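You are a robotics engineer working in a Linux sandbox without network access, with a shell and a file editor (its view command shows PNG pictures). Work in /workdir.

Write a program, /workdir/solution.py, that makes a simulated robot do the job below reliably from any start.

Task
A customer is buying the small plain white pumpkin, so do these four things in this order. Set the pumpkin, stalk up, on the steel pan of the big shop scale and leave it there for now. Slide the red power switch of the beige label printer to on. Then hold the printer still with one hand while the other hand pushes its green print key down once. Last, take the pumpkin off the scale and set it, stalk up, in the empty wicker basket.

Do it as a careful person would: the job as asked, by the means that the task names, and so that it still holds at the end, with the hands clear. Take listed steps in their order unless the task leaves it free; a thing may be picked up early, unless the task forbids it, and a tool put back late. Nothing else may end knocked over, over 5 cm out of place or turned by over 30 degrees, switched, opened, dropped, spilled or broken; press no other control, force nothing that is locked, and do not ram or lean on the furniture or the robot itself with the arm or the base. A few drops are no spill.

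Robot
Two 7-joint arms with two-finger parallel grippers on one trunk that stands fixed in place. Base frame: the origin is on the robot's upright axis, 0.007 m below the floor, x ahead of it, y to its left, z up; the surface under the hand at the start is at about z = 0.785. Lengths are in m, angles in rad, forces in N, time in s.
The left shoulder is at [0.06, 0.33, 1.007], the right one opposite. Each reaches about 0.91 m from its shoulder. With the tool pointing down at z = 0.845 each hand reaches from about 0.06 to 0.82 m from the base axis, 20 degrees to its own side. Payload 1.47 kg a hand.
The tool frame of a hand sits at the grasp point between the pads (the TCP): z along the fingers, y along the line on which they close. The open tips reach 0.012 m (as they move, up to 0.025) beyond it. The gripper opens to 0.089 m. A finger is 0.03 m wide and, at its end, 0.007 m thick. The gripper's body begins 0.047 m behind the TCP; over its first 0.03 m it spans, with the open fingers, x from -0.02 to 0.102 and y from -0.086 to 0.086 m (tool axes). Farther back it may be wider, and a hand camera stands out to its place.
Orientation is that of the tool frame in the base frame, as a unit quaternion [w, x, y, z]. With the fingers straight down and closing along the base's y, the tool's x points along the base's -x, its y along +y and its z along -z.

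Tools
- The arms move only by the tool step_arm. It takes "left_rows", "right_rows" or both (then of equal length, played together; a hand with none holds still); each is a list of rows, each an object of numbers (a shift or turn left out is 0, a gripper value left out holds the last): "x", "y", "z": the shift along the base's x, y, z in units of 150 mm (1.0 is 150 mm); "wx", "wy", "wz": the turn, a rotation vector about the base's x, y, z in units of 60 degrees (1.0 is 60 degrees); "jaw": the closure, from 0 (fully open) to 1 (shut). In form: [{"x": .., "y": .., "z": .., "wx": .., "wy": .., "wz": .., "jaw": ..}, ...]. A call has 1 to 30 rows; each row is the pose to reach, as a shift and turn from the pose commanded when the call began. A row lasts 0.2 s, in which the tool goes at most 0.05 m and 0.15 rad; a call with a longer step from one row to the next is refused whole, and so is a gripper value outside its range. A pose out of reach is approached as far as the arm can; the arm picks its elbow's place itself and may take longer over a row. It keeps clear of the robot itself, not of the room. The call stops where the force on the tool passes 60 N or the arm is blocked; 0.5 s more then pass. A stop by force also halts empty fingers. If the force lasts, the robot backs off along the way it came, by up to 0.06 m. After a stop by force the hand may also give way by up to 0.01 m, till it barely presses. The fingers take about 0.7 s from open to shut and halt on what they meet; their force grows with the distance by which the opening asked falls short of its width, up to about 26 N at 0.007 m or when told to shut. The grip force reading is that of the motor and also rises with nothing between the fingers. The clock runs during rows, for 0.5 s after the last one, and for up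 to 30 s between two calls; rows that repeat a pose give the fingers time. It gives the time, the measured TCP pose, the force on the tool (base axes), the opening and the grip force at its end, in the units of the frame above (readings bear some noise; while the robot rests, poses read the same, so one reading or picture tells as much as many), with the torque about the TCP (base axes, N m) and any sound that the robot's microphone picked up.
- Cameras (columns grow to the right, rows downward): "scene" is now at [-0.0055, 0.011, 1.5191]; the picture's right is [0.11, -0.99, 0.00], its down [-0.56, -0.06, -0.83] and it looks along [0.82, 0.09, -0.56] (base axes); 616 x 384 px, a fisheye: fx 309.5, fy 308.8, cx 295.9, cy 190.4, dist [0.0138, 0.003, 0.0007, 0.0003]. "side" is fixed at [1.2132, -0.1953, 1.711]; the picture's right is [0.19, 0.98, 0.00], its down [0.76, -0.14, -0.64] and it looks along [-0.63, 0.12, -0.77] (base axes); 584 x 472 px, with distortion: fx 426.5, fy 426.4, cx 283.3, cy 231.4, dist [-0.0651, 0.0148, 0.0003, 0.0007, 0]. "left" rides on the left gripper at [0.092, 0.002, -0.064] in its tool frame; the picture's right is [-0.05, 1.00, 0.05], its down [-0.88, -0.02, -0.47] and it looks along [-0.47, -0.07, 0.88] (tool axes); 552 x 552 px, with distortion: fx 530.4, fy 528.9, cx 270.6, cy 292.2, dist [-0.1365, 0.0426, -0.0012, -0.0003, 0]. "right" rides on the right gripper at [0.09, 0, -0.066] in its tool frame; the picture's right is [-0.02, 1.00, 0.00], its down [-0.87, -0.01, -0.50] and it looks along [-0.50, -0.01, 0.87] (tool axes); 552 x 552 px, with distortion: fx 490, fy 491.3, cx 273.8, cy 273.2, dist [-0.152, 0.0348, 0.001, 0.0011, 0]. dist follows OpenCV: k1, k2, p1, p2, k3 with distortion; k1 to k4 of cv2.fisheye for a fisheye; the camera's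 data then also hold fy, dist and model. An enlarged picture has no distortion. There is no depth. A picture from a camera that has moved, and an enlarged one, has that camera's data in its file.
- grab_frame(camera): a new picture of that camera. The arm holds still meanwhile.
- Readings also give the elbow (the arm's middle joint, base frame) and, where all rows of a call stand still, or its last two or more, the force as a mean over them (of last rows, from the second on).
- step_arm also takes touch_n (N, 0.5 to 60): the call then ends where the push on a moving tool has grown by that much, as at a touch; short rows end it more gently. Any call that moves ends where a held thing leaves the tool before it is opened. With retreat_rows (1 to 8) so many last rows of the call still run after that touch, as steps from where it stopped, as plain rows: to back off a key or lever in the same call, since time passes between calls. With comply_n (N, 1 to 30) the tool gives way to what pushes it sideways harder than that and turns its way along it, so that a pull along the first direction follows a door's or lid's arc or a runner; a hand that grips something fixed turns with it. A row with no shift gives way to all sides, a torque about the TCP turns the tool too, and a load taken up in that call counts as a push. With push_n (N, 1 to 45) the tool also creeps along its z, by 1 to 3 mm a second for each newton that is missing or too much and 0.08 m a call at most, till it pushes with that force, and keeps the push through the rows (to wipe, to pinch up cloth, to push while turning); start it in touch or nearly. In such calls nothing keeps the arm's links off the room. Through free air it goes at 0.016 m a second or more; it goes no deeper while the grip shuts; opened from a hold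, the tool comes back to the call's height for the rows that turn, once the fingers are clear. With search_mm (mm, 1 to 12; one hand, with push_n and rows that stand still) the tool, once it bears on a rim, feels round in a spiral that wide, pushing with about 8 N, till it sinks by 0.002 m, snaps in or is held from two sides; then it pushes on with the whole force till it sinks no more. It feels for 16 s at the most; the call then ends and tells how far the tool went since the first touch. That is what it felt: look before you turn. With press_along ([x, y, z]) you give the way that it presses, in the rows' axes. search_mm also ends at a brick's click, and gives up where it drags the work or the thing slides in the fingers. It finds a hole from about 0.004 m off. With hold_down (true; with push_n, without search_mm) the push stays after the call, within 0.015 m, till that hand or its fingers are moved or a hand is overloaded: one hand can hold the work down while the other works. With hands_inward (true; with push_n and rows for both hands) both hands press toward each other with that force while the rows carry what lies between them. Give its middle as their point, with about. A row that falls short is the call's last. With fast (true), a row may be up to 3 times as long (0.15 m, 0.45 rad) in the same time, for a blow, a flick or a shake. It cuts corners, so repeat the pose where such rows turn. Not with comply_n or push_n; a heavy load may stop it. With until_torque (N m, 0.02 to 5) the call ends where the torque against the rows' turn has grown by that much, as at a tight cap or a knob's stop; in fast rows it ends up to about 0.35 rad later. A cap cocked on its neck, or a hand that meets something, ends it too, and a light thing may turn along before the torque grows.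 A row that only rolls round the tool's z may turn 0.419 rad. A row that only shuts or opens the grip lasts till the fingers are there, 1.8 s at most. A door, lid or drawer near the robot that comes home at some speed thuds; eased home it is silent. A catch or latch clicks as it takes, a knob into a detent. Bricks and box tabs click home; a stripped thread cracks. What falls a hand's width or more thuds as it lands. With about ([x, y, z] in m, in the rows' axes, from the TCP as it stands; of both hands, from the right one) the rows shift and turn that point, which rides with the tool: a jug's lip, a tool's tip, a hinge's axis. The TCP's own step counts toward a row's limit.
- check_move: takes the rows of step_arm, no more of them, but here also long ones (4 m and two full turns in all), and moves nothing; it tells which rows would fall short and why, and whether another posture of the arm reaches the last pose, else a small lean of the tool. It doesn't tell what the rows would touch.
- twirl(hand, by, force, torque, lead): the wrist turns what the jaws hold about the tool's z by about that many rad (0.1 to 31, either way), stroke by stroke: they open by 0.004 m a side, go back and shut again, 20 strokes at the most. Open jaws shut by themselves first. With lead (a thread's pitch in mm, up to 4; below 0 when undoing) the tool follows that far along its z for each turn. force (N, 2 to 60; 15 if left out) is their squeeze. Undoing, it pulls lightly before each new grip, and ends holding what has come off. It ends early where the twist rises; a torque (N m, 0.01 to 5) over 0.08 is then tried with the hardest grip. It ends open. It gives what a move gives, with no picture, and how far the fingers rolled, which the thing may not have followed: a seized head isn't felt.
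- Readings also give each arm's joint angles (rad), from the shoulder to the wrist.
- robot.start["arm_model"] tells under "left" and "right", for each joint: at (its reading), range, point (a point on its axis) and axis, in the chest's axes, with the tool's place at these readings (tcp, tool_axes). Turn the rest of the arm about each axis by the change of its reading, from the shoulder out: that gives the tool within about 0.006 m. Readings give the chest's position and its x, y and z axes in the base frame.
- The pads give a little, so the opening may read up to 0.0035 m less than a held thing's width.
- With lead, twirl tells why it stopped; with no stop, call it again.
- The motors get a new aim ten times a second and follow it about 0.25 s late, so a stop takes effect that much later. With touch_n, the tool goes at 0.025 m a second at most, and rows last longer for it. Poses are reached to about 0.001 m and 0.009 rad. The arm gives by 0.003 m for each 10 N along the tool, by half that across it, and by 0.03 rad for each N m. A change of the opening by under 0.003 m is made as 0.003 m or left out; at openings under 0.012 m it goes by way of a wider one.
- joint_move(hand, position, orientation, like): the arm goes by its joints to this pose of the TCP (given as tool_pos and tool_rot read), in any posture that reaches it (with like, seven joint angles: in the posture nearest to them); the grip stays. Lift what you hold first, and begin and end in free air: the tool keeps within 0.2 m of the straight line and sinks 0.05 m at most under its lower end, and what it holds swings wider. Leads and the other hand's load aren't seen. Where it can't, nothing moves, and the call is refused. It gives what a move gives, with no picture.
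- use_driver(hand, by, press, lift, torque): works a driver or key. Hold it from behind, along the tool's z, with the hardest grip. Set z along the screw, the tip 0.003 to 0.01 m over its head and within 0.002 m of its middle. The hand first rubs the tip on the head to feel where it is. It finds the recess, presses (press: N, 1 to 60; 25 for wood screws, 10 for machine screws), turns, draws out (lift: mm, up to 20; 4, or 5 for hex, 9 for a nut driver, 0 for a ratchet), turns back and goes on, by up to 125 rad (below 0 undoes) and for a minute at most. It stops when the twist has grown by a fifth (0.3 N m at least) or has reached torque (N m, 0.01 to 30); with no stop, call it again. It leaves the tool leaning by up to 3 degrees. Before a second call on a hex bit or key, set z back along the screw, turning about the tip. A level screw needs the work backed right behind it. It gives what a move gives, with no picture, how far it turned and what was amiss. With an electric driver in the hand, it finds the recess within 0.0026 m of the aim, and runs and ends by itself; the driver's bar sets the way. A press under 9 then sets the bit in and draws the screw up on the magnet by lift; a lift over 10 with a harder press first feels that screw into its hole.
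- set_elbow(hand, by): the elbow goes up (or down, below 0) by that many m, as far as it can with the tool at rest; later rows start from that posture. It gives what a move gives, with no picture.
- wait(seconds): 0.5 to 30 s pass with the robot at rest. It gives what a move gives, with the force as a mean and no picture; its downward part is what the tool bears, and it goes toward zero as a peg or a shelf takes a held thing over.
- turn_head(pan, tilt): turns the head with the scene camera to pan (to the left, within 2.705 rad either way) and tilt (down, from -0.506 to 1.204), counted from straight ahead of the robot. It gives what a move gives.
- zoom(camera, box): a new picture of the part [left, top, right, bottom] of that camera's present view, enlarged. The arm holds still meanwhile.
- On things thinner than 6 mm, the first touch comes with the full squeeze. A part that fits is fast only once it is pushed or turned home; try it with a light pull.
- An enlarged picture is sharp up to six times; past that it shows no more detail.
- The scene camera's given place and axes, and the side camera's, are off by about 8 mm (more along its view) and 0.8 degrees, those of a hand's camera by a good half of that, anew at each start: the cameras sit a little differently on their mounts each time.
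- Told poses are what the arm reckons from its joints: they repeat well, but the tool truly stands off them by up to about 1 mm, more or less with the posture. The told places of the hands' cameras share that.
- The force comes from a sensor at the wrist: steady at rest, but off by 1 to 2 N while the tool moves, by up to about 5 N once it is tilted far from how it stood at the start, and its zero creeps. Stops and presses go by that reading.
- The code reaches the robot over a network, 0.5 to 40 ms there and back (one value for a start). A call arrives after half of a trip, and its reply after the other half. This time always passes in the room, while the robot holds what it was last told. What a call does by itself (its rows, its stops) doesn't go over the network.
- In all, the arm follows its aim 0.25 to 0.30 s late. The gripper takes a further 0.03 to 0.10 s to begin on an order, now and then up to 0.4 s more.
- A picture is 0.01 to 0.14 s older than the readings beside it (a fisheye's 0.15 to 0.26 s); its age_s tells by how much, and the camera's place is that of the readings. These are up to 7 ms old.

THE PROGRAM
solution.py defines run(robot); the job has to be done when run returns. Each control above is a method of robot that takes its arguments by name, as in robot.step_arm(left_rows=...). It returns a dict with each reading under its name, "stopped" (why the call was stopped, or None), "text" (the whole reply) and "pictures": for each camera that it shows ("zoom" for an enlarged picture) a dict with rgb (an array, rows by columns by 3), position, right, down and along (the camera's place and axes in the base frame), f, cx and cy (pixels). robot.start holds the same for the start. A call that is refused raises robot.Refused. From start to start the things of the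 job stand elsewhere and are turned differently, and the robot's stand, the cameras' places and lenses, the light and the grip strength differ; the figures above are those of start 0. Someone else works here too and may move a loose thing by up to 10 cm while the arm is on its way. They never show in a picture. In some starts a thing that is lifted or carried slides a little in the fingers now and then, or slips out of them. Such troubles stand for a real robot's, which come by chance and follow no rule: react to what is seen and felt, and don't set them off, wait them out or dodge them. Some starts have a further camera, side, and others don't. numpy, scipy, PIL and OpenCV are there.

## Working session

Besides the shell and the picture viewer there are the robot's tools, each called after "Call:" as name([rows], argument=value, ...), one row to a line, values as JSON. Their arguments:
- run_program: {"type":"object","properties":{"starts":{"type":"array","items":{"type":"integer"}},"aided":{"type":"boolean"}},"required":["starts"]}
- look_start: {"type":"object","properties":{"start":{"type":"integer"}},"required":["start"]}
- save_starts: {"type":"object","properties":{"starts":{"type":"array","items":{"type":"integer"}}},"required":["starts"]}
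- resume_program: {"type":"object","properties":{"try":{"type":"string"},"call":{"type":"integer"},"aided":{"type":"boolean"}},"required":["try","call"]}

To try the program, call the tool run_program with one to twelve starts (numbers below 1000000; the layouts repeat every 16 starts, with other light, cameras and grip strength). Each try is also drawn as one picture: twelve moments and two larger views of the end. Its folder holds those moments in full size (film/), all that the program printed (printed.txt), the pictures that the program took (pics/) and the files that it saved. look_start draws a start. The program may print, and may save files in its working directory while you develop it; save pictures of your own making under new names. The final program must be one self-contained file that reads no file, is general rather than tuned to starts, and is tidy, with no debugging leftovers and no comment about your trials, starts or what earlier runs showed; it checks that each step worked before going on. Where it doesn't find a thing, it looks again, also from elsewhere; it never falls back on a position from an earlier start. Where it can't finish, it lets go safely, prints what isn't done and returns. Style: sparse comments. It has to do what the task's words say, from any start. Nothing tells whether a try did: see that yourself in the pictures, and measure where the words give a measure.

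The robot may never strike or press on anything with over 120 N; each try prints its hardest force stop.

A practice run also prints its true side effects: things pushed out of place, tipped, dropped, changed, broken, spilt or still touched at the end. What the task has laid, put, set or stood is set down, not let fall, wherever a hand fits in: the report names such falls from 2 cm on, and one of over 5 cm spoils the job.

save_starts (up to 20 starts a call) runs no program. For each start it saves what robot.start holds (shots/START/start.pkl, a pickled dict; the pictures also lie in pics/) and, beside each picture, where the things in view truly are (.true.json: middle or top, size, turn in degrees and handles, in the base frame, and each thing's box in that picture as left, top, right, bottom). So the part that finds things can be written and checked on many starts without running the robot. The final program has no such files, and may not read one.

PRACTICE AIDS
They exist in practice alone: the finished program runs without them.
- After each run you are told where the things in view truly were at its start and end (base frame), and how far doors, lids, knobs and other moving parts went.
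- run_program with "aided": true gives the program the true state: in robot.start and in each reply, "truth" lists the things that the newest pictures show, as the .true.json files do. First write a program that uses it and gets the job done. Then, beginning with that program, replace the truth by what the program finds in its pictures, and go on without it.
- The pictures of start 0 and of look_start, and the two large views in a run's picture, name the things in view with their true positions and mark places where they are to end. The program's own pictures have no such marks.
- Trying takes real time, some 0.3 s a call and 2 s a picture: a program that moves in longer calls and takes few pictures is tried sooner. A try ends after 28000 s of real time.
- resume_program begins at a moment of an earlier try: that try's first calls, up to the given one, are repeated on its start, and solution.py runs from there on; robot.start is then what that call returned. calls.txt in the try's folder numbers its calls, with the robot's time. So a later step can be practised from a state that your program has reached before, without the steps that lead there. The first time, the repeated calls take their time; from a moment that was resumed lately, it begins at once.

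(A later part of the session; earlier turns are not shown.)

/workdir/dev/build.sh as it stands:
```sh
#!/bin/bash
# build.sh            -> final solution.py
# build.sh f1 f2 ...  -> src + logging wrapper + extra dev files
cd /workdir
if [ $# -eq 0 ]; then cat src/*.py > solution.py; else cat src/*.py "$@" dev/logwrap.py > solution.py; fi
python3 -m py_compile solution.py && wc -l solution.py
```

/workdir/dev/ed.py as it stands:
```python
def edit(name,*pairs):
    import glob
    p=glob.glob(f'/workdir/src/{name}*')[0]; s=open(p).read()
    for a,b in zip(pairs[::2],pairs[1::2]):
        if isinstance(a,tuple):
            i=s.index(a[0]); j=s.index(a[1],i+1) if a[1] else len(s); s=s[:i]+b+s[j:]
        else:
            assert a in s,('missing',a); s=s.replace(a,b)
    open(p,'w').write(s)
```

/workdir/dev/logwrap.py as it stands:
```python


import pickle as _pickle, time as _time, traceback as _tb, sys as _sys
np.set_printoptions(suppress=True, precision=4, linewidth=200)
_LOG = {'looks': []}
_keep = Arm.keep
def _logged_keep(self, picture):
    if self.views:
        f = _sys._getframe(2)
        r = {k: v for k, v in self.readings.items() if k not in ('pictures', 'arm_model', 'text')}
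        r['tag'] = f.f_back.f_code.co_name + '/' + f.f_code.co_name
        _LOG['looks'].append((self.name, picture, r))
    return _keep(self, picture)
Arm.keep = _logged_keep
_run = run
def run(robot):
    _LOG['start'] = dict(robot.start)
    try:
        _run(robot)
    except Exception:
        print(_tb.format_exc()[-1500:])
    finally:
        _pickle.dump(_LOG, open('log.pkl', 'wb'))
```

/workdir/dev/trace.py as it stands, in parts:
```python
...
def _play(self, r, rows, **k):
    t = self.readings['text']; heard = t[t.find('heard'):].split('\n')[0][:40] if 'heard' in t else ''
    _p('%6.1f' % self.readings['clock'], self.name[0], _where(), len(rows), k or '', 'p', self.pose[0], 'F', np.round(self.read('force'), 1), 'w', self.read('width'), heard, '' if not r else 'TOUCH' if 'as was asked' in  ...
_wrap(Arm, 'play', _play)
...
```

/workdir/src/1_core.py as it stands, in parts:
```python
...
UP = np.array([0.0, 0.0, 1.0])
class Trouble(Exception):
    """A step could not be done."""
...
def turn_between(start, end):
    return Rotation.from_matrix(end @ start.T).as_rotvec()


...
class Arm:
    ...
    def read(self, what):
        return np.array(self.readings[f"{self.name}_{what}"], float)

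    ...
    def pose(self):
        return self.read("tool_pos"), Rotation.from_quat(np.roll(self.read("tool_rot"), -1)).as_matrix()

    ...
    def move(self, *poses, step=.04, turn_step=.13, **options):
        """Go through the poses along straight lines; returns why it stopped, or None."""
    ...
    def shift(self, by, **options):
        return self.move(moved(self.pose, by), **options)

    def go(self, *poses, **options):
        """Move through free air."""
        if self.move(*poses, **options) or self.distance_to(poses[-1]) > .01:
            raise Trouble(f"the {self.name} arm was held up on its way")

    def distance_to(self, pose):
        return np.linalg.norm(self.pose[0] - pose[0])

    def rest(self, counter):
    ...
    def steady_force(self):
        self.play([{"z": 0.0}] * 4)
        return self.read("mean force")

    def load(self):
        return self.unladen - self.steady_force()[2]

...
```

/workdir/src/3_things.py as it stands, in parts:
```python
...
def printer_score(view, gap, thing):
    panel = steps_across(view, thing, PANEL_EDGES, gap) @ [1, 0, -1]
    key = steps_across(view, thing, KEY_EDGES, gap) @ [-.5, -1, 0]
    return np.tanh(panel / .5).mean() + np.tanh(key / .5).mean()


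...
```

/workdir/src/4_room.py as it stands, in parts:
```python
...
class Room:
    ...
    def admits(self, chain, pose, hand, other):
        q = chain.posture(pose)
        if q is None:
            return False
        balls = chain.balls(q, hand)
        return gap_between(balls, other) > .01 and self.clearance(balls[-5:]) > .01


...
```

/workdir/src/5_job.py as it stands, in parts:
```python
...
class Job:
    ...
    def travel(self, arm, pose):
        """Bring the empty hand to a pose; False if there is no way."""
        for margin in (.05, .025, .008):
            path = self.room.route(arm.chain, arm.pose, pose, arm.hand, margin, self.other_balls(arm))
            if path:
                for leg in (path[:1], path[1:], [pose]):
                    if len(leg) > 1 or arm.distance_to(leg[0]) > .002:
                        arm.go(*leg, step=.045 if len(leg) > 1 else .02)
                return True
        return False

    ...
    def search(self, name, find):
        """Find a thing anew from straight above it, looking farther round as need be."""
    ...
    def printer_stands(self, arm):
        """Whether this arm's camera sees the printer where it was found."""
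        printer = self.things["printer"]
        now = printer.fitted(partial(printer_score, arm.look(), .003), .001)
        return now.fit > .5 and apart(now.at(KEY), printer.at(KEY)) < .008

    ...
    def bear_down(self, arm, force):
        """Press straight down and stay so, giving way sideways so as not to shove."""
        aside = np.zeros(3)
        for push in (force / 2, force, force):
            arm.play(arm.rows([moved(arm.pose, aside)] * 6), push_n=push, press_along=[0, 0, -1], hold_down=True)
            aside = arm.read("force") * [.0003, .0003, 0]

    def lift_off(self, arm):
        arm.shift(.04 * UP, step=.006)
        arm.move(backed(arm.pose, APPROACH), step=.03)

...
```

View /workdir/dev/m.png

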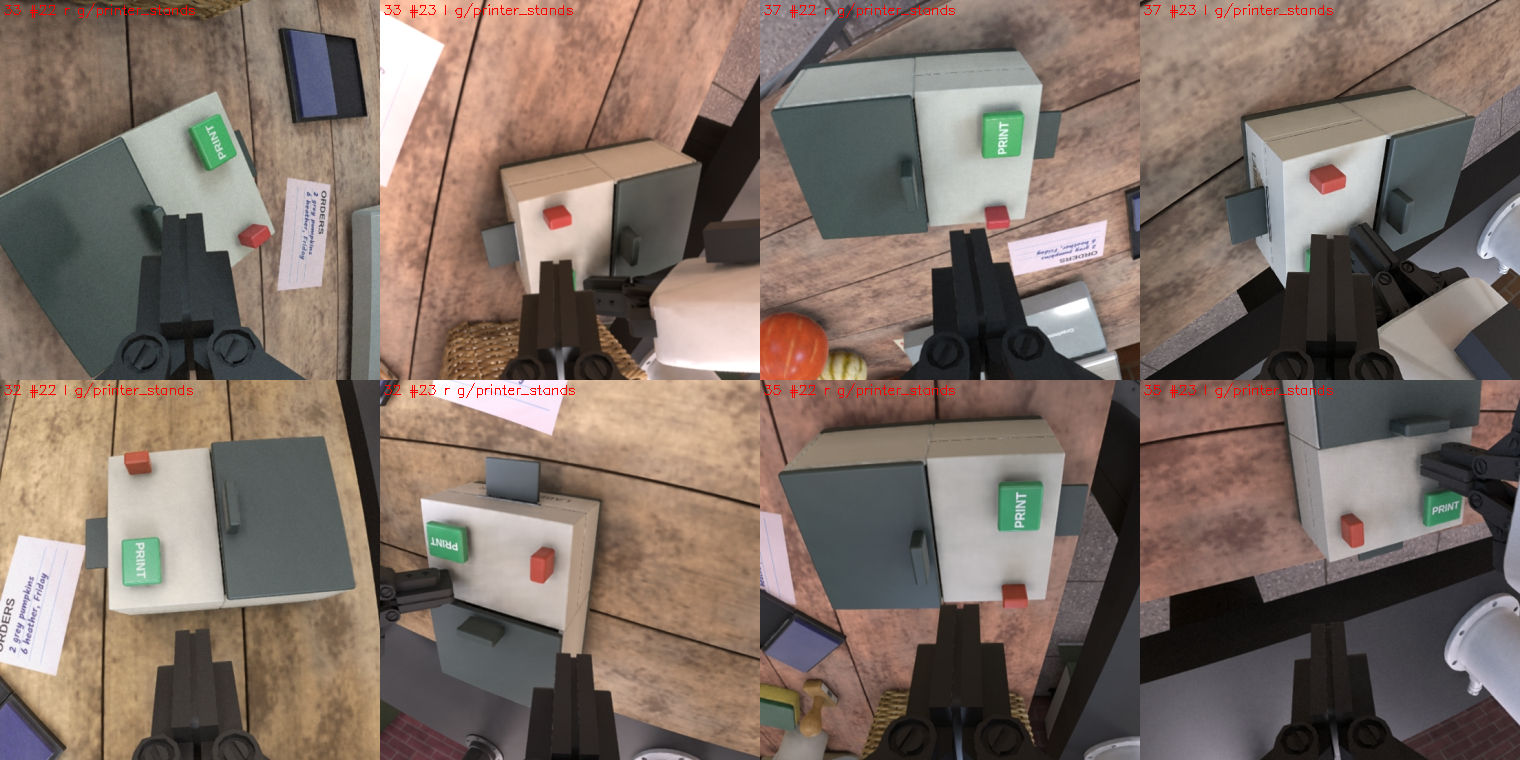

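```bash
cd /workdir/dev && python3 - <<'E'
from ed import edit
edit('1',('    def go(','    def distance_to'),'''    def go(self, *poses, **options):
        """Move through free air; False if the arm falls short."""
        if self.move(*poses, **options):
            raise Trouble(f"the {self.name} arm was stopped on its way")
        askew = np.linalg.norm(turn_between(self.pose[1], poses[-1][1]))
        return self.distance_to(poses[-1]) < .01 and askew < .06

''')
edit('3','    return np.tanh(panel / .5).mean() + np.tanh(key / .5).mean()','    return sum(np.tanh(steps / .5).sum() / max(np.count_nonzero(steps), .6 * len(steps)) for steps in (panel, key))')
edit('5',('            if path:\n                for leg','        return False'),'''            if path:
                rise = path[:1] if arm.distance_to(path[0]) > .002 else []
                return all(arm.go(*leg, step=step) for leg, step in ((rise, .02), (path[1:], .045), ([pose], .02)) if leg)
''',
'now.fit > .5 and','now.fit > .3 and',
('        """Press straight down and stay','    def lift_off'),'''        """Press straight down with this force, giving way sideways so as not to shove."""
        wanted = arm.steady_force() + force * UP
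        for _ in range(12):
            excess = arm.read("force") - wanted
            if np.linalg.norm(excess) < 2.5 or arm.shift(.00025 * np.clip(excess, -15, 15)):
                break

''')
s=open('trace.py').read().replace("'w', self.read('width'),","'w', self.read('width'), 'oF %.0f' % self.readings[('left' if self.name == 'right' else 'right') + '_force'][2],")
open('trace.py','w').write(s)
E
cd .. && dev/build.sh dev/trace.py
```

```text
1323 solution.py
```

Call:
run_program(starts=[33,37,38,39,40,42])

```text
start 33: the program ran to its end; ended at 434 s after 253 calls; force stops 0; side effects: none; picture: runs/017_start33/film.png
truly, at the start (base frame, m): white pumpkin middle [0.514, -0.358, 0.741], turned -121.0 degrees; shop scale pan top [0.84, -0.03, 0.81], turned -84.0 degrees; power switch of the label printer middle [0.432, 0.083, 0.791], slid to -0.0 (shut 0.0, open 0.015); label printer middle [0.375, 0.1, 0.747], turned 119.0 degrees; print key middle [0.398, 0.145, 0.79], slid to -0.0 (shut 0.0, open 0.004); basket top [0.334, 0.401, 0.719], turned -84.0 degrees; lid of the label printer middle [0.332, 0.076, 0.787], turned to -0.0 degrees (shut 0.0, open 105.0); wicker basket middle [0.334, 0.401, 0.768], turned -84.0 degrees
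truly, at the end (base frame, m): white pumpkin middle [0.334, 0.376, 0.749], turned -119.0 degrees; shop scale pan top [0.84, -0.03, 0.81], turned -84.0 degrees; power switch of the label printer middle [0.425, 0.096, 0.791], slid to 0.015 (shut 0.0, open 0.015); label printer middle [0.375, 0.1, 0.747], turned 119.0 degrees; print key middle [0.398, 0.145, 0.79], slid to -0.0 (shut 0.0, open 0.004); basket top [0.334, 0.401, 0.719], turned -84.0 degrees; flask cup middle [0.589, -0.533, 0.929], turned 104.0 degrees; lid middle [0.584, 0.715, 0.811], turned -31.0 degrees; vacuum flask middle [0.589, -0.533, 0.83], turned 104.0 degrees
truly, parts that move: power switch of the label printer slides from 0 (shut) to 15 (open) mm: -0 at the start, -0 to 15 on the way, 15 at the end; print key slides from 0 (shut) to 4 (open) mm: -0 at the start, -0 to 3.8 on the way, -0 at the end; lid of the label printer turns from 0 (shut) to 105 (open) degrees: -0 at the start, -0 to -0 on the way, -0 at the end; shop scale tare button slides from 0 (shut) to 2 (open) mm: -0 at the start, -0 to -0 on the way, -0 at the end; lid of the ink pad turns from 0 (shut) to 180 (open) degrees: 180 at the start, 180 to 180 on the way, 180 at the end
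Done.

start 37: the program ran to its end; ended at 1833 s after 1160 calls; force stops 0; side effects: white tipped; picture: runs/017_start37/film.png
truly, at the start (base frame, m): white pumpkin middle [0.57, -0.172, 0.748], turned 150.0 degrees; shop scale pan top [0.845, -0.082, 0.817], turned -85.0 degrees; power switch of the label printer middle [0.403, -0.035, 0.798], slid to -0.0 (shut 0.0, open 0.015); label printer middle [0.351, -0.062, 0.754], turned 163.0 degrees; print key middle [0.336, -0.014, 0.797], slid to -0.0 (shut 0.0, open 0.004); basket top [0.338, 0.381, 0.727], turned -90.0 degrees; rubber stamp middle [0.528, 0.29, 0.756], turned -61.0 degrees; ink pad middle [0.536, 0.152, 0.726], turned -85.0 degrees; lid of the label printer middle [0.336, -0.109, 0.794], turned to -0.0 degrees (shut 0.0, open 105.0); wicker basket middle [0.338, 0.381, 0.775], turned -90.0 degrees; lid of the ink pad middle [0.603, 0.159, 0.721], turned to 180.0 degrees (shut 0.0, open 180.0); sponge middle [0.648, 0.349, 0.734]; order card middle [0.577, 0.015, 0.719], turned -96.0 degrees; enamel mug middle [0.606, 0.462, 0.757], turned -10.0 degrees
truly, at the end (base frame, m): white pumpkin middle [0.458, -0.038, 0.748], turned 95.0 degrees; shop scale pan top [0.845, -0.082, 0.817], turned -85.0 degrees; power switch of the label printer middle [0.346, 0.006, 0.798], slid to 0.0137 (shut 0.0, open 0.015); label printer middle [0.323, -0.039, 0.754], turned -172.0 degrees; print key middle [0.29, -0.002, 0.797], slid to -0.0 (shut 0.0, open 0.004); basket top [0.338, 0.381, 0.727], turned -90.0 degrees; lid middle [0.577, 0.689, 0.819], turned -78.0 degrees
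truly, parts that move: power switch of the label printer slides from 0 (shut) to 15 (open) mm: -0 at the start, -0 to 13.7 on the way, 13.7 at the end; print key slides from 0 (shut) to 4 (open) mm: -0 at the start, -0 to 3.7 on the way, -0 at the end; lid of the label printer turns from 0 (shut) to 105 (open) degrees: -0 at the start, -0 to -0 on the way, -0 at the end; lid of the ink pad turns from 0 (shut) to 180 (open) degrees: 180 at the start, 180 to 180 on the way, 180 at the end; shop scale tare button slides from 0 (shut) to 2 (open) mm: -0 at the start, -0 to -0 on the way, -0 at the end
Held up: the switch doesn't go to on.
Held up: the switch doesn't go to on.
Held up: the pumpkin is not to be found.
Held up: the pumpkin is not to be found.
Not done: setting the pumpkin in the basket.

start 38: the program ran to its end; ended at 554 s after 314 calls; force stops 0; side effects: none; picture: runs/017_start38/film.png
truly, at the start (base frame, m): white pumpkin middle [0.275, -0.325, 0.815], turned -92.0 degrees; shop scale pan top [0.87, -0.114, 0.891], turned -96.0 degrees; power switch of the label printer middle [0.401, 0.128, 0.869], slid to 0.0 (shut 0.0, open 0.016); label printer middle [0.426, 0.068, 0.821], turned -112.0 degrees; print key middle [0.373, 0.057, 0.868], slid to -0.0 (shut 0.0, open 0.004); basket top [0.417, 0.455, 0.791], turned -92.0 degrees; lid of the label printer middle [0.476, 0.049, 0.865], turned to -0.0 degrees (shut 0.0, open 105.0); wicker basket middle [0.417, 0.455, 0.845], turned -92.0 degrees; rubber stamp middle [0.612, 0.327, 0.823], turned -64.0 degrees
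truly, at the end (base frame, m): white pumpkin middle [0.414, 0.418, 0.823], turned -150.0 degrees; shop scale pan top [0.87, -0.114, 0.891], turned -96.0 degrees; power switch of the label printer middle [0.395, 0.113, 0.869], slid to 0.0164 (shut 0.0, open 0.016); label printer middle [0.427, 0.068, 0.821], turned -112.0 degrees; print key middle [0.373, 0.057, 0.868], slid to -0.0 (shut 0.0, open 0.004); basket top [0.417, 0.455, 0.791], turned -92.0 degrees; wicker basket middle [0.417, 0.455, 0.845], turned -92.0 degrees
truly, parts that move: power switch of the label printer slides from 0 (shut) to 16 (open) mm: 0 at the start, 0 to 16.4 on the way, 16.4 at the end; print key slides from 0 (shut) to 4 (open) mm: -0 at the start, -0 to 4.1 on the way, -0 at the end; lid of the label printer turns from 0 (shut) to 105 (open) degrees: -0 at the start, -0 to -0 on the way, -0 at the end; shop scale tare button slides from 0 (shut) to 2 (open) mm: -0 at the start, -0 to -0 on the way, -0 at the end; lid of the ink pad turns from 0 (shut) to 180 (open) degrees: 180 at the start, 180 to 180 on the way, 180 at the end
Done.

start 39: the program ran to its end; ended at 458 s after 266 calls; force stops 0; side effects: none; picture: runs/017_start39/film.png
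truly, at the start (base frame, m): white pumpkin middle [0.395, -0.332, 0.812], turned -131.0 degrees; shop scale pan top [0.827, 0.018, 0.887], turned -90.0 degrees; power switch of the label printer middle [0.298, -0.034, 0.866], slid to 0.0 (shut 0.0, open 0.016); label printer middle [0.322, -0.094, 0.818], turned -113.0 degrees; print key middle [0.268, -0.104, 0.865], slid to -0.0 (shut 0.0, open 0.004); basket top [0.332, 0.392, 0.788], turned -87.0 degrees; lid of the label printer middle [0.371, -0.115, 0.861], turned to -0.0 degrees (shut 0.0, open 105.0); flask cup middle [0.515, -0.466, 1.017], turned 174.0 degrees; order card middle [0.545, 0.15, 0.78], turned -101.0 degrees; shop scale tare button middle [0.66, -0.044, 0.845], slid to -0.0 (shut 0.0, open 0.002); vacuum flask middle [0.515, -0.466, 0.909], turned 174.0 degrees; lid middle [0.287, -0.527, 0.888], turned -80.0 degrees; wicker basket middle [0.332, 0.392, 0.841], turned -87.0 degrees
truly, at the end (base frame, m): white pumpkin middle [0.331, 0.391, 0.82], turned -15.0 degrees; shop scale pan top [0.827, 0.018, 0.887], turned -90.0 degrees; power switch of the label printer middle [0.291, -0.049, 0.866], slid to 0.0164 (shut 0.0, open 0.016); label printer middle [0.322, -0.094, 0.818], turned -113.0 degrees; print key middle [0.268, -0.104, 0.865], slid to -0.0 (shut 0.0, open 0.004); basket top [0.332, 0.392, 0.788], turned -87.0 degrees; flask cup middle [0.515, -0.466, 1.017], turned 174.0 degrees; lid middle [0.287, -0.527, 0.888], turned -80.0 degrees; seed tub middle [0.287, -0.527, 0.834], turned -80.0 degrees; vacuum flask middle [0.515, -0.466, 0.909], turned 174.0 degrees
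truly, parts that move: power switch of the label printer slides from 0 (shut) to 16 (open) mm: 0 at the start, 0 to 16.4 on the way, 16.4 at the end; print key slides from 0 (shut) to 4 (open) mm: -0 at the start, -0 to 4.1 on the way, -0 at the end; lid of the label printer turns from 0 (shut) to 105 (open) degrees: -0 at the start, -0 to -0 on the way, -0 at the end; shop scale tare button slides from 0 (shut) to 2 (open) mm: -0 at the start, -0 to -0 on the way, -0 at the end; lid of the ink pad turns from 0 (shut) to 180 (open) degrees: 180 at the start, 180 to 180 on the way, 180 at the end
Done.

start 40: the program ran to its end; ended at 1048 s after 586 calls; force stops 0; side effects: white tipped; white was dropped, not set down; picture: runs/017_start40/film.png
truly, at the start (base frame, m): white pumpkin middle [0.325, -0.16, 0.755], turned -4.0 degrees; shop scale pan top [0.825, -0.07, 0.825], turned -84.0 degrees; power switch of the label printer middle [0.363, -0.007, 0.805], slid to 0.0 (shut 0.0, open 0.015); label printer middle [0.319, 0.035, 0.761], turned 91.0 degrees; print key middle [0.361, 0.065, 0.804], slid to -0.0 (shut 0.0, open 0.004); basket top [0.329, 0.312, 0.733], turned 96.0 degrees; onion squash middle [0.517, -0.369, 0.787], turned -41.0 degrees; shop scale tare button middle [0.676, -0.143, 0.786], slid to -0.0 (shut 0.0, open 0.002); wicker basket middle [0.329, 0.312, 0.782], turned 96.0 degrees; rubber stamp middle [0.521, 0.267, 0.762], turned -26.0 degrees; lid of the label printer middle [0.269, 0.034, 0.801], turned to -0.0 degrees (shut 0.0, open 105.0); ink pad middle [0.542, 0.162, 0.732], turned -86.0 degrees; order card middle [0.552, 0.026, 0.725], turned -95.0 degrees; striped squash middle [0.687, -0.362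, 0.762], turned -28.0 degrees; sponge middle [0.546, 0.357, 0.741]; price ticket middle [0.724, -0.248, 0.725], turned -4.0 degrees
truly, at the end (base frame, m): white pumpkin middle [0.496, 0.18, 0.764], turned -45.0 degrees; shop scale pan top [0.825, -0.07, 0.825], turned -84.0 degrees; power switch of the label printer middle [0.362, 0.009, 0.805], slid to 0.0152 (shut 0.0, open 0.015); label printer middle [0.319, 0.035, 0.761], turned 91.0 degrees; print key middle [0.361, 0.065, 0.804], slid to -0.0 (shut 0.0, open 0.004); basket top [0.327, 0.312, 0.733], turned 96.0 degrees; lid middle [0.581, 0.715, 0.826], turned -82.0 degrees
truly, parts that move: power switch of the label printer slides from 0 (shut) to 15 (open) mm: 0 at the start, 0 to 15.2 on the way, 15.2 at the end; print key slides from 0 (shut) to 4 (open) mm: -0 at the start, -0 to 3.8 on the way, -0 at the end; shop scale tare button slides from 0 (shut) to 2 (open) mm: -0 at the start, -0 to -0 on the way, -0 at the end; lid of the label printer turns from 0 (shut) to 105 (open) degrees: -0 at the start, -0 to -0 on the way, -0 at the end; lid of the ink pad turns from 0 (shut) to 180 (open) degrees: 180 at the start, 180 to 180 on the way, 180 at the end
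Held up: the pumpkin is not to be found.
Held up: the pumpkin is not to be found.
Held up: the pumpkin is not to be found.
Held up: the pumpkin is not to be found.
Not done: setting the pumpkin in the basket.

start 42: the program ran to its end; ended at 458 s after 280 calls; force stops 0; side effects: none; picture: runs/017_start42/film.png
truly, at the start (base frame, m): white pumpkin middle [0.485, -0.306, 0.728], turned -55.0 degrees; shop scale pan top [0.831, -0.132, 0.796], turned -86.0 degrees; power switch of the label printer middle [0.359, -0.1, 0.777], slid to 0.0 (shut 0.0, open 0.015); label printer middle [0.41, -0.129, 0.733], turned -75.0 degrees; print key middle [0.377, -0.167, 0.776], slid to -0.0 (shut 0.0, open 0.004); basket top [0.369, 0.297, 0.706], turned -86.0 degrees; lid of the label printer middle [0.457, -0.117, 0.773], turned to -0.0 degrees (shut 0.0, open 105.0); wicker basket middle [0.369, 0.297, 0.754], turned -86.0 degrees; ink pad middle [0.562, 0.097, 0.705], turned -119.0 degrees; rubber stamp middle [0.53, 0.267, 0.735], turned -71.0 degrees; order card middle [0.568, -0.029, 0.699], turned -97.0 degrees; lid of the ink pad middle [0.621, 0.065, 0.7], turned to 180.0 degrees (shut 0.0, open 180.0)
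truly, at the end (base frame, m): white pumpkin middle [0.391, 0.3, 0.735], turned -29.0 degrees; shop scale pan top [0.831, -0.132, 0.796], turned -86.0 degrees; power switch of the label printer middle [0.363, -0.113, 0.777], slid to 0.014 (shut 0.0, open 0.015); label printer middle [0.41, -0.129, 0.734], turned -75.0 degrees; print key middle [0.377, -0.167, 0.776], slid to -0.0 (shut 0.0, open 0.004); basket top [0.369, 0.297, 0.706], turned -86.0 degrees; onion squash middle [0.39, 0.616, 0.759], turned 114.0 degrees; lid middle [0.561, 0.625, 0.797], turned -52.0 degrees
truly, parts that move: power switch of the label printer slides from 0 (shut) to 15 (open) mm: 0 at the start, 0 to 14 on the way, 14 at the end; print key slides from 0 (shut) to 4 (open) mm: -0 at the start, -0 to 3.7 on the way, -0 at the end; lid of the label printer turns from 0 (shut) to 105 (open) degrees: -0 at the start, -0 to -0 on the way, -0 at the end; lid of the ink pad turns from 0 (shut) to 180 (open) degrees: 180 at the start, 180 to 180 on the way, 180 at the end; shop scale tare button slides from 0 (shut) to 2 (open) mm: -0 at the start, -0 to -0 on the way, -0 at the end
Done.
```

```bash
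cd /workdir; for s in 37 38 40; do echo == $s; grep -B5 -A1 "left the tool" runs/017_start$s/trace.txt | cut -c1-150; done; grep -h PICK runs/017*/trace.txt runs/016*/trace.txt; echo;  grep -A42 -m1 "STANDS" runs/017_start37/trace.txt | cut -c1-130
```

```text
== 37
1517.1 r pick<bring_pumpkin 3  p [ 0.8154 -0.1174  0.8555] F [-0.4  1.4 -2.1] w 0.0809 oF -1  
1518.5 r steady_force<load 4  p [ 0.8156 -0.1174  0.8559] F [-0.6  1.1 -2.8] w 0.0809 oF -1  
PICK True lean -10 tilt 28 side 1 grounded False size 0.938 w/s 0.0862 off(tool) [  4.5  -2.4 -10.3] grip 27.7
1519.9 r carry<bring_pumpkin 4  p [ 0.8166 -0.1175  0.8797] F [-0.1  0.7 -2.7] w 0.0809 oF -1  
1520.7 r carry<bring_pumpkin 1  p [ 0.8157 -0.1184  0.888 ] F [-0.4  0.5 -3.7] w 0.0809 oF -1  
1523.0 r carry<bring_pumpkin 22  p [ 0.7449 -0.0411  0.8915] F [-0.4  1.1  0.6] w 0.0528 oF -1  STOP stopped in row 8 (right hand): the held thing lef
1524.2 r jaw<release 2  p [ 0.7449 -0.041   0.8915] F [-0.6  0.8 -0.3] w 0.0888 oF -1  
== 38
== 40
PICK True lean 0 tilt 36 side -1 grounded False size 0.937 w/s 0.0864 off(tool) [  7.1  -0.4 -10. ] grip 28.2
PICK True lean -20 tilt 40 side -1 grounded True size 0.937 w/s 0.0876 off(tool) [ 6.9  3.8 -4.2] grip 27.7
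PICK True lean 0 tilt 26 side 1 grounded False size 0.940 w/s 0.0861 off(tool) [  5.3  -0.5 -11. ] grip 28.4
PICK True lean -10 tilt 28 side 1 grounded False size 0.938 w/s 0.0862 off(tool) [  4.5  -2.4 -10.3] grip 27.7
PICK False lean -10 tilt 14 side -1 grounded False size 1.025 w/s 0.0866 off(tool) [  -0.5    1.1 -103.1] grip 0.0
PICK False lean 0 tilt 0 side -1 grounded False size 1.025 w/s 0.0866 off(tool) [   0.8   -0.3 -109.6] grip 0.0
PICK True lean 36 tilt 36 side -1 grounded True size 1.025 w/s 0.0796 off(tool) [-0.3 -7.  -4.5] grip 24.0
PICK True lean 22 tilt 34 side 1 grounded True size 1.025 w/s 0.0854 off(tool) [ 5.3  4.6 -4.6] grip 23.3
PICK False lean 22 tilt 34 side -1 grounded True size 1.019 w/s 0.0873 off(tool) [  1.2  -1.2 -89.2] grip 0.1
PICK True lean 22 tilt 34 side -1 grounded True size 1.019 w/s 0.0854 off(tool) [ 4.8 -3.9 -5.2] grip 23.5
PICK True lean 22 tilt 34 side -1 grounded True size 1.019 w/s 0.0862 off(tool) [ 4.2 -4.4 -4.6] grip 23.7
PICK True lean 16 tilt 31 side -1 grounded True size 0.953 w/s 0.0856 off(tool) [ 5.1 -3.9 -9.3] grip 22.6
PICK True lean 0 tilt 26 side -1 grounded False size 0.953 w/s 0.0861 off(tool) [  4.8   0.7 -10.5] grip 22.7
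PICK True lean 0 tilt 26 side -1 grounded False size 0.926 w/s 0.0864 off(tool) [  5.8  -0.1 -10.3] grip 28.6
PICK True lean 0 tilt 26 side -1 grounded False size 0.926 w/s 0.0864 off(tool) [  5.6   0.3 -10.8] grip 27.3
PICK True lean 26 tilt 31 side -1 grounded True size 1.034 w/s 0.0836 off(tool) [ 3.6 -4.8 -5.7] grip 24.6
PICK True lean 26 tilt 31 side -1 grounded True size 1.034 w/s 0.0833 off(tool) [  3.5  -4.8 -10.7] grip 25.7
PICK True lean 0 tilt 36 side -1 grounded False size 0.936 w/s 0.0864 off(tool) [  7.1  -0.2 -10.1] grip 28.5
PICK True lean 0 tilt 18 side 1 grounded False size 0.964 w/s 0.0859 off(tool) [  3.7   0.1 -11.2] grip 22.9
PICK True lean -10 tilt 28 side 1 grounded False size 0.964 w/s 0.0863 off(tool) [  5.4  -2.1 -10.2] grip 23.4
PICK True lean 10 tilt 20 side -1 grounded False size 0.948 w/s 0.0862 off(tool) [  3.3  -1.8 -11.1] grip 21.7
PICK True lean 0 tilt 18 side -1 grounded False size 0.948 w/s 0.0862 off(tool) [  4.1   0.4 -11.8] grip 21.8
PICK True lean 0 tilt 26 side 1 grounded False size 0.940 w/s 0.0855 off(tool) [  6.    0.6 -10.2] grip 27.6

STANDS right True fit 1.59 [-0.0011  0.0012 -0.    ]
 175.5 r hold_printer<switch_on 19 {'touch_n': 3} p [ 0.3277 -0.0444  0.8269] F [-0.2  0.5 -0.1] w 0.0 oF -0  
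 178.6 r hold_printer<switch_on 17 {'touch_n': 3} p [ 0.3275 -0.0443  0.8157] F [ 0.2  0.6 -0.5] w 0.0 oF -0  TOUCH
 179.9 r steady_force<bear_down 4  p [ 0.3275 -0.0442  0.8157] F [ 0.2  0.1 -0.1] w 0.0 oF -0  
 180.7 r bear_down<hold_printer 1  p [ 0.3277 -0.044   0.8156] F [-3.1 -1.8  8.5] w 0.0 oF -0  
 181.5 r bear_down<hold_printer 1  p [ 0.3277 -0.0441  0.8156] F [-2.8 -2.5 12.8] w 0.0 oF -0  
 182.3 r bear_down<hold_printer 1  p [ 0.3277 -0.0441  0.8156] F [-1.8 -2.6 14. ] w 0.0 oF -0  
 183.1 r bear_down<hold_printer 1  p [ 0.3276 -0.0441  0.8157] F [-0.7 -2.4 15. ] w 0.0 oF -0  
 183.8 r bear_down<hold_printer 1  p [ 0.3277 -0.0442  0.8157] F [-1.1 -3.2 17.2] w 0.0 oF -0  
 184.6 r bear_down<hold_printer 1  p [ 0.3276 -0.0442  0.8157] F [-0.8 -1.3 16. ] w 0.0 oF -0  
 189.7 l travel<hold_printer 22  p [0.4258 0.1168 0.9328] F [0.8 0.4 0. ] w 0.0 oF 14  
 191.1 l travel<hold_printer 4  p [0.4446 0.0145 0.8945] F [ 0.3 -0.1 -0.3] w 0.0 oF 16  
 191.9 l travel<hold_printer 1  p [0.4441 0.0146 0.8946] F [ 0.4  0.  -0.6] w 0.0 oF 16  
STANDS left True fit 0.61 [0.0017 0.0023 0.0008]
 197.2 l switch_on 18 {'touch_n': 3} p [ 0.4313 -0.0293  0.8191] F [ 0.5 -0.1 -0.5] w 0.0 oF 16  
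 198.6 l steady_force<push_home 4  p [ 0.431  -0.0294  0.8191] F [ 0.4  0.  -0.4] w 0.0 oF 16  
 199.7 l push_home<switch_on 3  p [ 0.4261 -0.0289  0.8183] F [ 2.9 -1.6  0.4] w 0.0 oF 17  
 200.5 l push_home<switch_on 1  p [ 0.426  -0.0287  0.8183] F [ 6.2 -3.6 -0.3] w 0.0 oF 16  
 201.3 l push_home<switch_on 1  p [ 0.4259 -0.0286  0.8183] F [ 7.6 -4.4 -0.2] w 0.0 oF 16  
 202.1 l push_home<switch_on 1  p [ 0.4247 -0.0272  0.8187] F [ 8.4 -3.8 -0.5] w 0.0 oF 16  
 202.9 l push_home<switch_on 1  p [ 0.424  -0.0262  0.8189] F [ 9.  -2.4 -1.3] w 0.0 oF 10  
 203.6 l push_home<switch_on 1  p [ 0.4223 -0.0247  0.8194] F [11.6 -2.6 -0.5] w 0.0 oF 17  
 204.4 l push_home<switch_on 1  p [ 0.4222 -0.0241  0.8191] F [11.5 -1.8 -4.2] w 0.0 oF 22  
 205.2 l push_home<switch_on 1  p [ 0.4209 -0.0235  0.8202] F [13.2 -2.2 -0.7] w 0.0 oF 18  
 206.0 l push_home<switch_on 1  p [ 0.4198 -0.0219  0.8195] F [14.2 -1.8 -0.4] w 0.0 oF 18  
 206.8 l push_home<switch_on 1  p [ 0.4192 -0.0217  0.8201] F [15.4 -2.1 -0.3] w 0.0 oF 18  
 207.5 l push_home<switch_on 1  p [ 0.4174 -0.0201  0.8197] F [15.4 -0.3 -2.2] w 0.0 oF 16  
 208.3 l push_home<switch_on 1  p [ 0.4157 -0.0192  0.8201] F [15.8  0.5 -2.7] w 0.0 oF 17  
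 209.2 l push_home<switch_on 1  p [ 0.4139 -0.0188  0.8201] F [15.7 -0.6 -3.3] w 0.0 oF 18  
 210.0 l push_home<switch_on 1  p [ 0.4126 -0.0183  0.8203] F [16.3  0.3 -3.7] w 0.0 oF 18  
 210.8 l push_home<switch_on 1  p [ 0.4098 -0.0165  0.8205] F [15.4  1.9 -2.6] w 0.0 oF 18  
 211.5 l push_home<switch_on 1  p [ 0.4097 -0.0165  0.8205] F [17.2  1.3 -1.7] w 0.0 oF 17  
 213.3 l push_home<switch_on 6  p [ 0.4115 -0.024   0.818 ] F [ 0.6 -0.1 -0.3] w 0.0 oF 17  
 215.3 l lift_off<switch_on 7  p [ 0.4109 -0.024   0.8579] F [ 0.6  0.3 -0.5] w 0.0 oF 17  
 216.5 l lift_off<switch_on 3  p [0.4251 0.0207 0.9347] F [ 0.9  0.4 -0.5] w 0.0 oF 16  
 218.5 r lift_off<switch_on 7  p [ 0.3257 -0.0477  0.8468] F [-0.1  0.2 -0.3] w 0.0 oF -0  
 219.6 r lift_off<switch_on 3  p [ 0.3124 -0.0441  0.9355] F [ 0.1  0.2 -0.8] w 0.0 oF -0  
 224.7 l travel<park 22  p [0.3364 0.5793 1.1071] F [ 0.4  0.3 -0.7] w 0.0 oF -1  
 226.3 l travel<park 4  p [0.3201 0.6799 1.1383] F [ 0.2  0.  -0.7] w 0.0 oF -0  
 227.1 l travel<park 1  p [0.3204 0.6793 1.1385] F [ 0.5  0.3 -0.8] w 0.0 oF -1  
 232.2 r travel<look_down 22  p [ 0.3233 -0.0944  0.888 ] F [ 0.4 -0.1 -0.4] w 0.0 oF -0  
 232.9 r travel<look_down 1  p [ 0.3222 -0.0951  0.8888] F [ 0.  -0.1 -0.6] w 0.0 oF -0  
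 234.5 r jaw<look_down 2  p [ 0.3227 -0.0948  0.8891] F [ 0.2 -0.1 -0.6] w 0.0888 oF -0  
```

```bash
cd /workdir && python3 - <<'E'
import pickle,cv2,numpy as np,re
ims=[]
for s in (37,40):
    d=f'runs/017_start{s}'
    t=[float(l.split()[0]) for l in open(d+'/trace.txt') if 'left the tool' in l][-1]
    L=[(n,p,r) for n,p,r in pickle.load(open(d+'/log.pkl','rb'))['looks'] if r['clock']>t][:4]
    ims.append(np.hstack([cv2.resize(np.uint8(p['rgb'])[...,::-1],(380,380),interpolation=cv2.INTER_AREA) for n,p,r in L]))
cv2.imwrite('dev/m.png',np.vstack(ims))
E
```

```text
Traceback (most recent call last):
  File "<stdin>", line 5, in <module>
IndexError: list index out of range
```

View /workdir/dev/m.png

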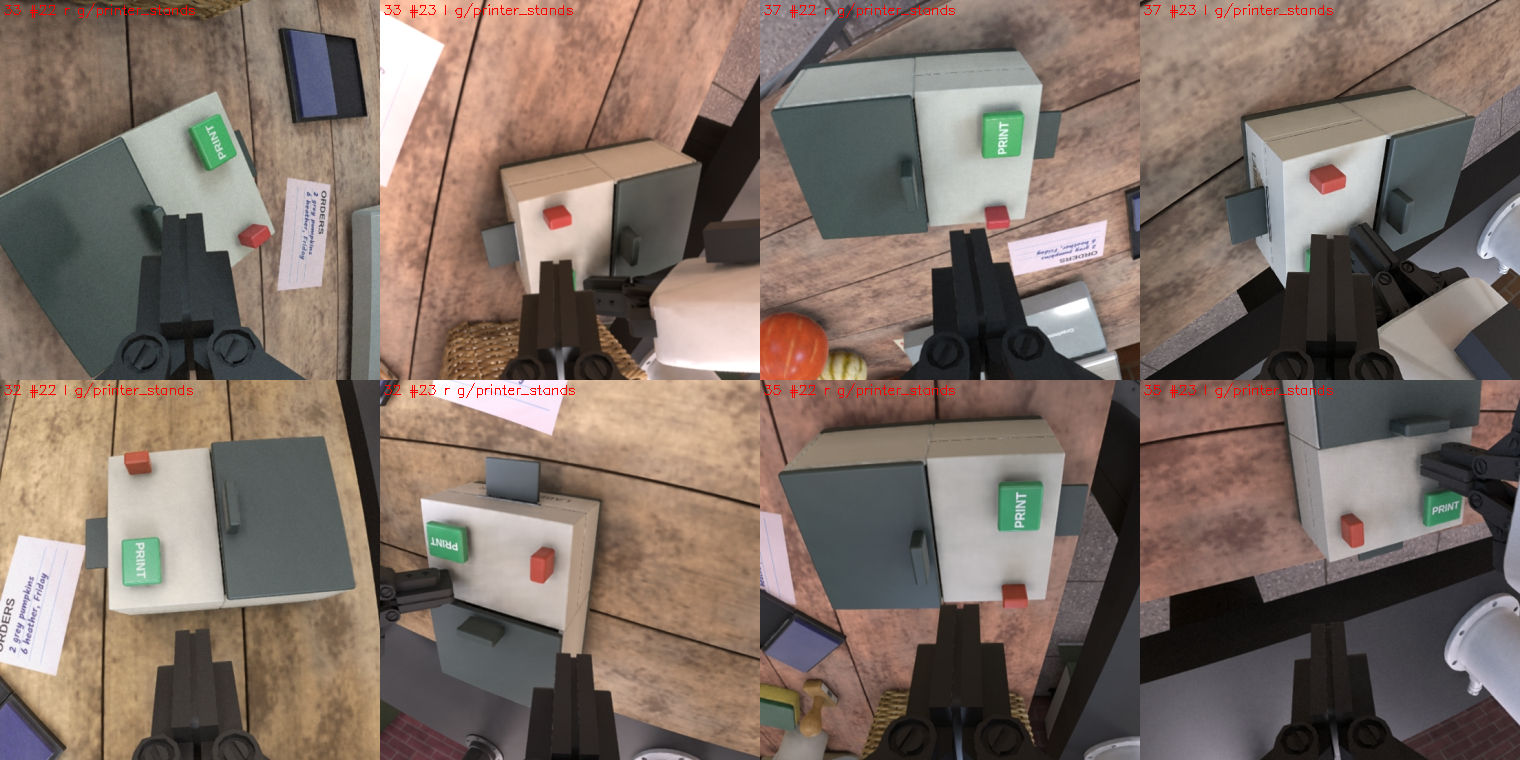

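```bash
cd /workdir && grep -A12 PICK runs/017_start40/trace.txt | tail -13 | cut -c1-200; grep -E "SEE printer" runs/017_start37/trace.txt | cut -c1-90; grep push_home runs/017_start37/trace.txt | awk '{print}' | python3 -c "
import sys,re,numpy as np
last=0;out=[]
for l in sys.stdin:
    t=float(l.split()[0]); F=np.array(re.search(r'F \[(.*?)\]',l).group(1).split(),float)
    if t-last>10: out.append([])
    last=t; out[-1].append(int(np.hypot(*F[:2])))
for o in out: print(o)
"; python3 - <<'E'
import pickle,cv2,numpy as np,re
ims=[]
for s in (37,40):
    d=f'runs/017_start{s}'
    t=[float(l.split()[0]) for l in open(d+'/trace.txt') if 'carry' in l][-1]
    L=[(n,p,r) for n,p,r in pickle.load(open(d+'/log.pkl','rb'))['looks'] if r['clock']>t and 'look_down' in r['tag']]
    L=L[:2]+L[8:10] if s==40 else L[5:6]+L[8:11]
    ims.append(np.hstack([cv2.resize(np.uint8(p['rgb'])[...,::-1],(380,380),interpolation=cv2.INTER_AREA) for n,p,r in L]))
cv2.imwrite('dev/m.png',np.vstack(ims))
E
```

```text
PICK True lean 0 tilt 26 side -1 grounded False size 0.953 w/s 0.0861 off(tool) [  4.8   0.7 -10.5] grip 22.7
 345.0 r carry<bring_pumpkin 4  p [ 0.7917 -0.0765  0.8875] F [-0.2  0.5 -2.5] w 0.082 oF -0  
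 345.8 r carry<bring_pumpkin 1  p [ 0.7905 -0.0767  0.8961] F [-0.1  0.4 -3. ] w 0.082 oF -0  
 350.8 r carry<bring_pumpkin 22  p [0.5727 0.1202 0.8969] F [-0.3  0.4 -2.5] w 0.082 oF -0  
 352.7 r carry<bring_pumpkin 22  p [0.5101 0.1776 0.9106] F [-0.3  0.3 -2.7] w 0.082 oF -0  
 353.5 r carry<bring_pumpkin 22 {'touch_n': 5} p [0.5091 0.1777 0.91  ] F [-0.2  0.5 -2.6] w 0.082 oF -0  
 354.2 r carry<bring_pumpkin 24 {'touch_n': 5} p [0.5095 0.1786 0.9091] F [-0.4  0.6 -2.5] w 0.082 oF -1  
 355.0 r carry<bring_pumpkin 8 {'touch_n': 5} p [0.5076 0.1788 0.9088] F [-0.4  0.5 -2.3] w 0.082 oF -0  
 356.4 r steady_force<load 4  p [0.5079 0.179  0.9087] F [-0.2  0.5 -2.3] w 0.082 oF -0  
 361.4 r set_down<carry 22 {'touch_n': 2} p [0.5074 0.1795 0.8821] F [-0.1  0.4 -2.5] w 0.082 oF -0  
 366.3 r set_down<carry 22 {'touch_n': 2} p [0.5087 0.1783 0.8559] F [-0.4  0.4 -2.5] w 0.082 oF -0  
 371.3 r set_down<carry 22 {'touch_n': 2} p [0.5075 0.1796 0.8298] F [-0.2  0.4 -2.8] w 0.082 oF -0  
 373.8 r set_down<carry 22 {'touch_n': 2} p [0.5082 0.1788 0.8222] F [-0.3  0.3 -1.8] w 0.082 oF -0  TOUCH
SEE printer [ 0.3507 -0.0624  0.7185] yaw 163.1 size 0.937 fit 1.78 switch 0.0165441176470
SEE printer [ 0.3394 -0.0543  0.7185] yaw 170.3 size 0.936 fit 1.77 switch 6.5052130349130
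SEE printer [ 0.3295 -0.0501  0.7185] yaw 177.2 size 0.936 fit 1.77 switch 0.0625000000000
SEE printer [ 0.3279 -0.0448  0.7185] yaw -177.5 size 0.936 fit 1.77 switch 0.750000000000
SEE printer [ 0.3276 -0.043   0.7185] yaw -175.7 size 0.936 fit 1.78 switch 0.750000000000
SEE printer [ 0.3276 -0.0421  0.7185] yaw -174.7 size 0.935 fit 1.78 switch 0.781250000000
SEE printer [ 0.3278 -0.0414  0.7186] yaw -174.8 size 0.934 fit 1.78 switch 0.781250000000
SEE printer [ 0.3257 -0.0403  0.7186] yaw -173.4 size 0.934 fit 1.79 switch 0.781250000000
SEE printer [ 0.3237 -0.0394  0.7186] yaw -172.3 size 0.935 fit 1.80 switch 0.812500000000
SEE printer [ 0.3235 -0.0393  0.7186] yaw -172.3 size 0.934 fit 1.79 switch 0.812500000000
SEE printer [ 0.3234 -0.0391  0.7186] yaw -172.1 size 0.934 fit 1.79 switch 0.812500000000
SEE printer [ 0.3236 -0.039   0.7186] yaw -172.1 size 0.934 fit 1.79 switch 0.828125000000
SEE printer [ 0.3235 -0.0391  0.7187] yaw -172.1 size 0.935 fit 1.80 switch 0.828125000000
SEE printer [ 0.3233 -0.039   0.7187] yaw -172.1 size 0.935 fit 1.79 switch 0.843750000000
SEE printer [ 0.3232 -0.0391  0.7187] yaw -172.0 size 0.935 fit 1.79 switch 0.843750000000
SEE printer [ 0.3235 -0.039   0.7187] yaw -172.1 size 0.934 fit 1.79 switch 0.843750000000
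SEE printer [ 0.3235 -0.0389  0.7187] yaw -172.0 size 0.935 fit 1.79 switch 0.859375000000
SEE printer [ 0.3235 -0.0388  0.7187] yaw -172.0 size 0.934 fit 1.80 switch 0.843750000000
[0, 3, 7, 8, 9, 9, 11, 11, 13, 14, 15, 15, 15, 15, 16, 15, 17, 0]
[0, 2, 6, 8, 9, 11, 12, 13, 14, 16, 16, 17, 17, 18, 18, 19, 0]
[0, 0, 3, 6, 9, 11, 12, 13, 15, 16, 17, 19, 21, 22, 22, 22, 22, 22, 21, 2]
[0, 0, 0, 0, 0, 0, 0, 3, 8, 9, 11, 12, 14, 16, 0]
[0, 0, 0, 0, 0, 0, 0, 3, 6, 9, 12, 14, 15, 17, 18, 20, 0]
[0, 0, 0, 0, 0, 0, 0, 2, 5, 8, 10, 12, 12, 14, 0]
[0, 0, 0, 0, 0, 0, 0, 0, 3, 7, 8, 11, 11, 13, 0]
[0, 0, 0, 0, 0, 0, 0, 2, 5, 7, 10, 12, 13, 16, 0]
[0, 0, 0, 0, 0, 0, 0, 0, 4, 8, 11, 12, 15, 16, 0]
[0, 0, 0, 0, 0, 0, 0, 0, 3, 7, 9, 12, 14, 15, 0]
[0, 0, 0, 0, 0, 0, 0, 0, 2, 6, 8, 10, 11, 14, 0]
[0, 0, 0, 0, 0, 0, 0, 0, 2, 6, 8, 10, 12, 0]
[0, 0, 0, 0, 0, 0, 0, 0, 4, 8, 8, 11, 12, 0]
[0, 0, 0, 0, 0, 0, 0, 0, 2, 6, 8, 11, 13, 0]
[0, 0, 0, 0, 0, 0, 0]
```

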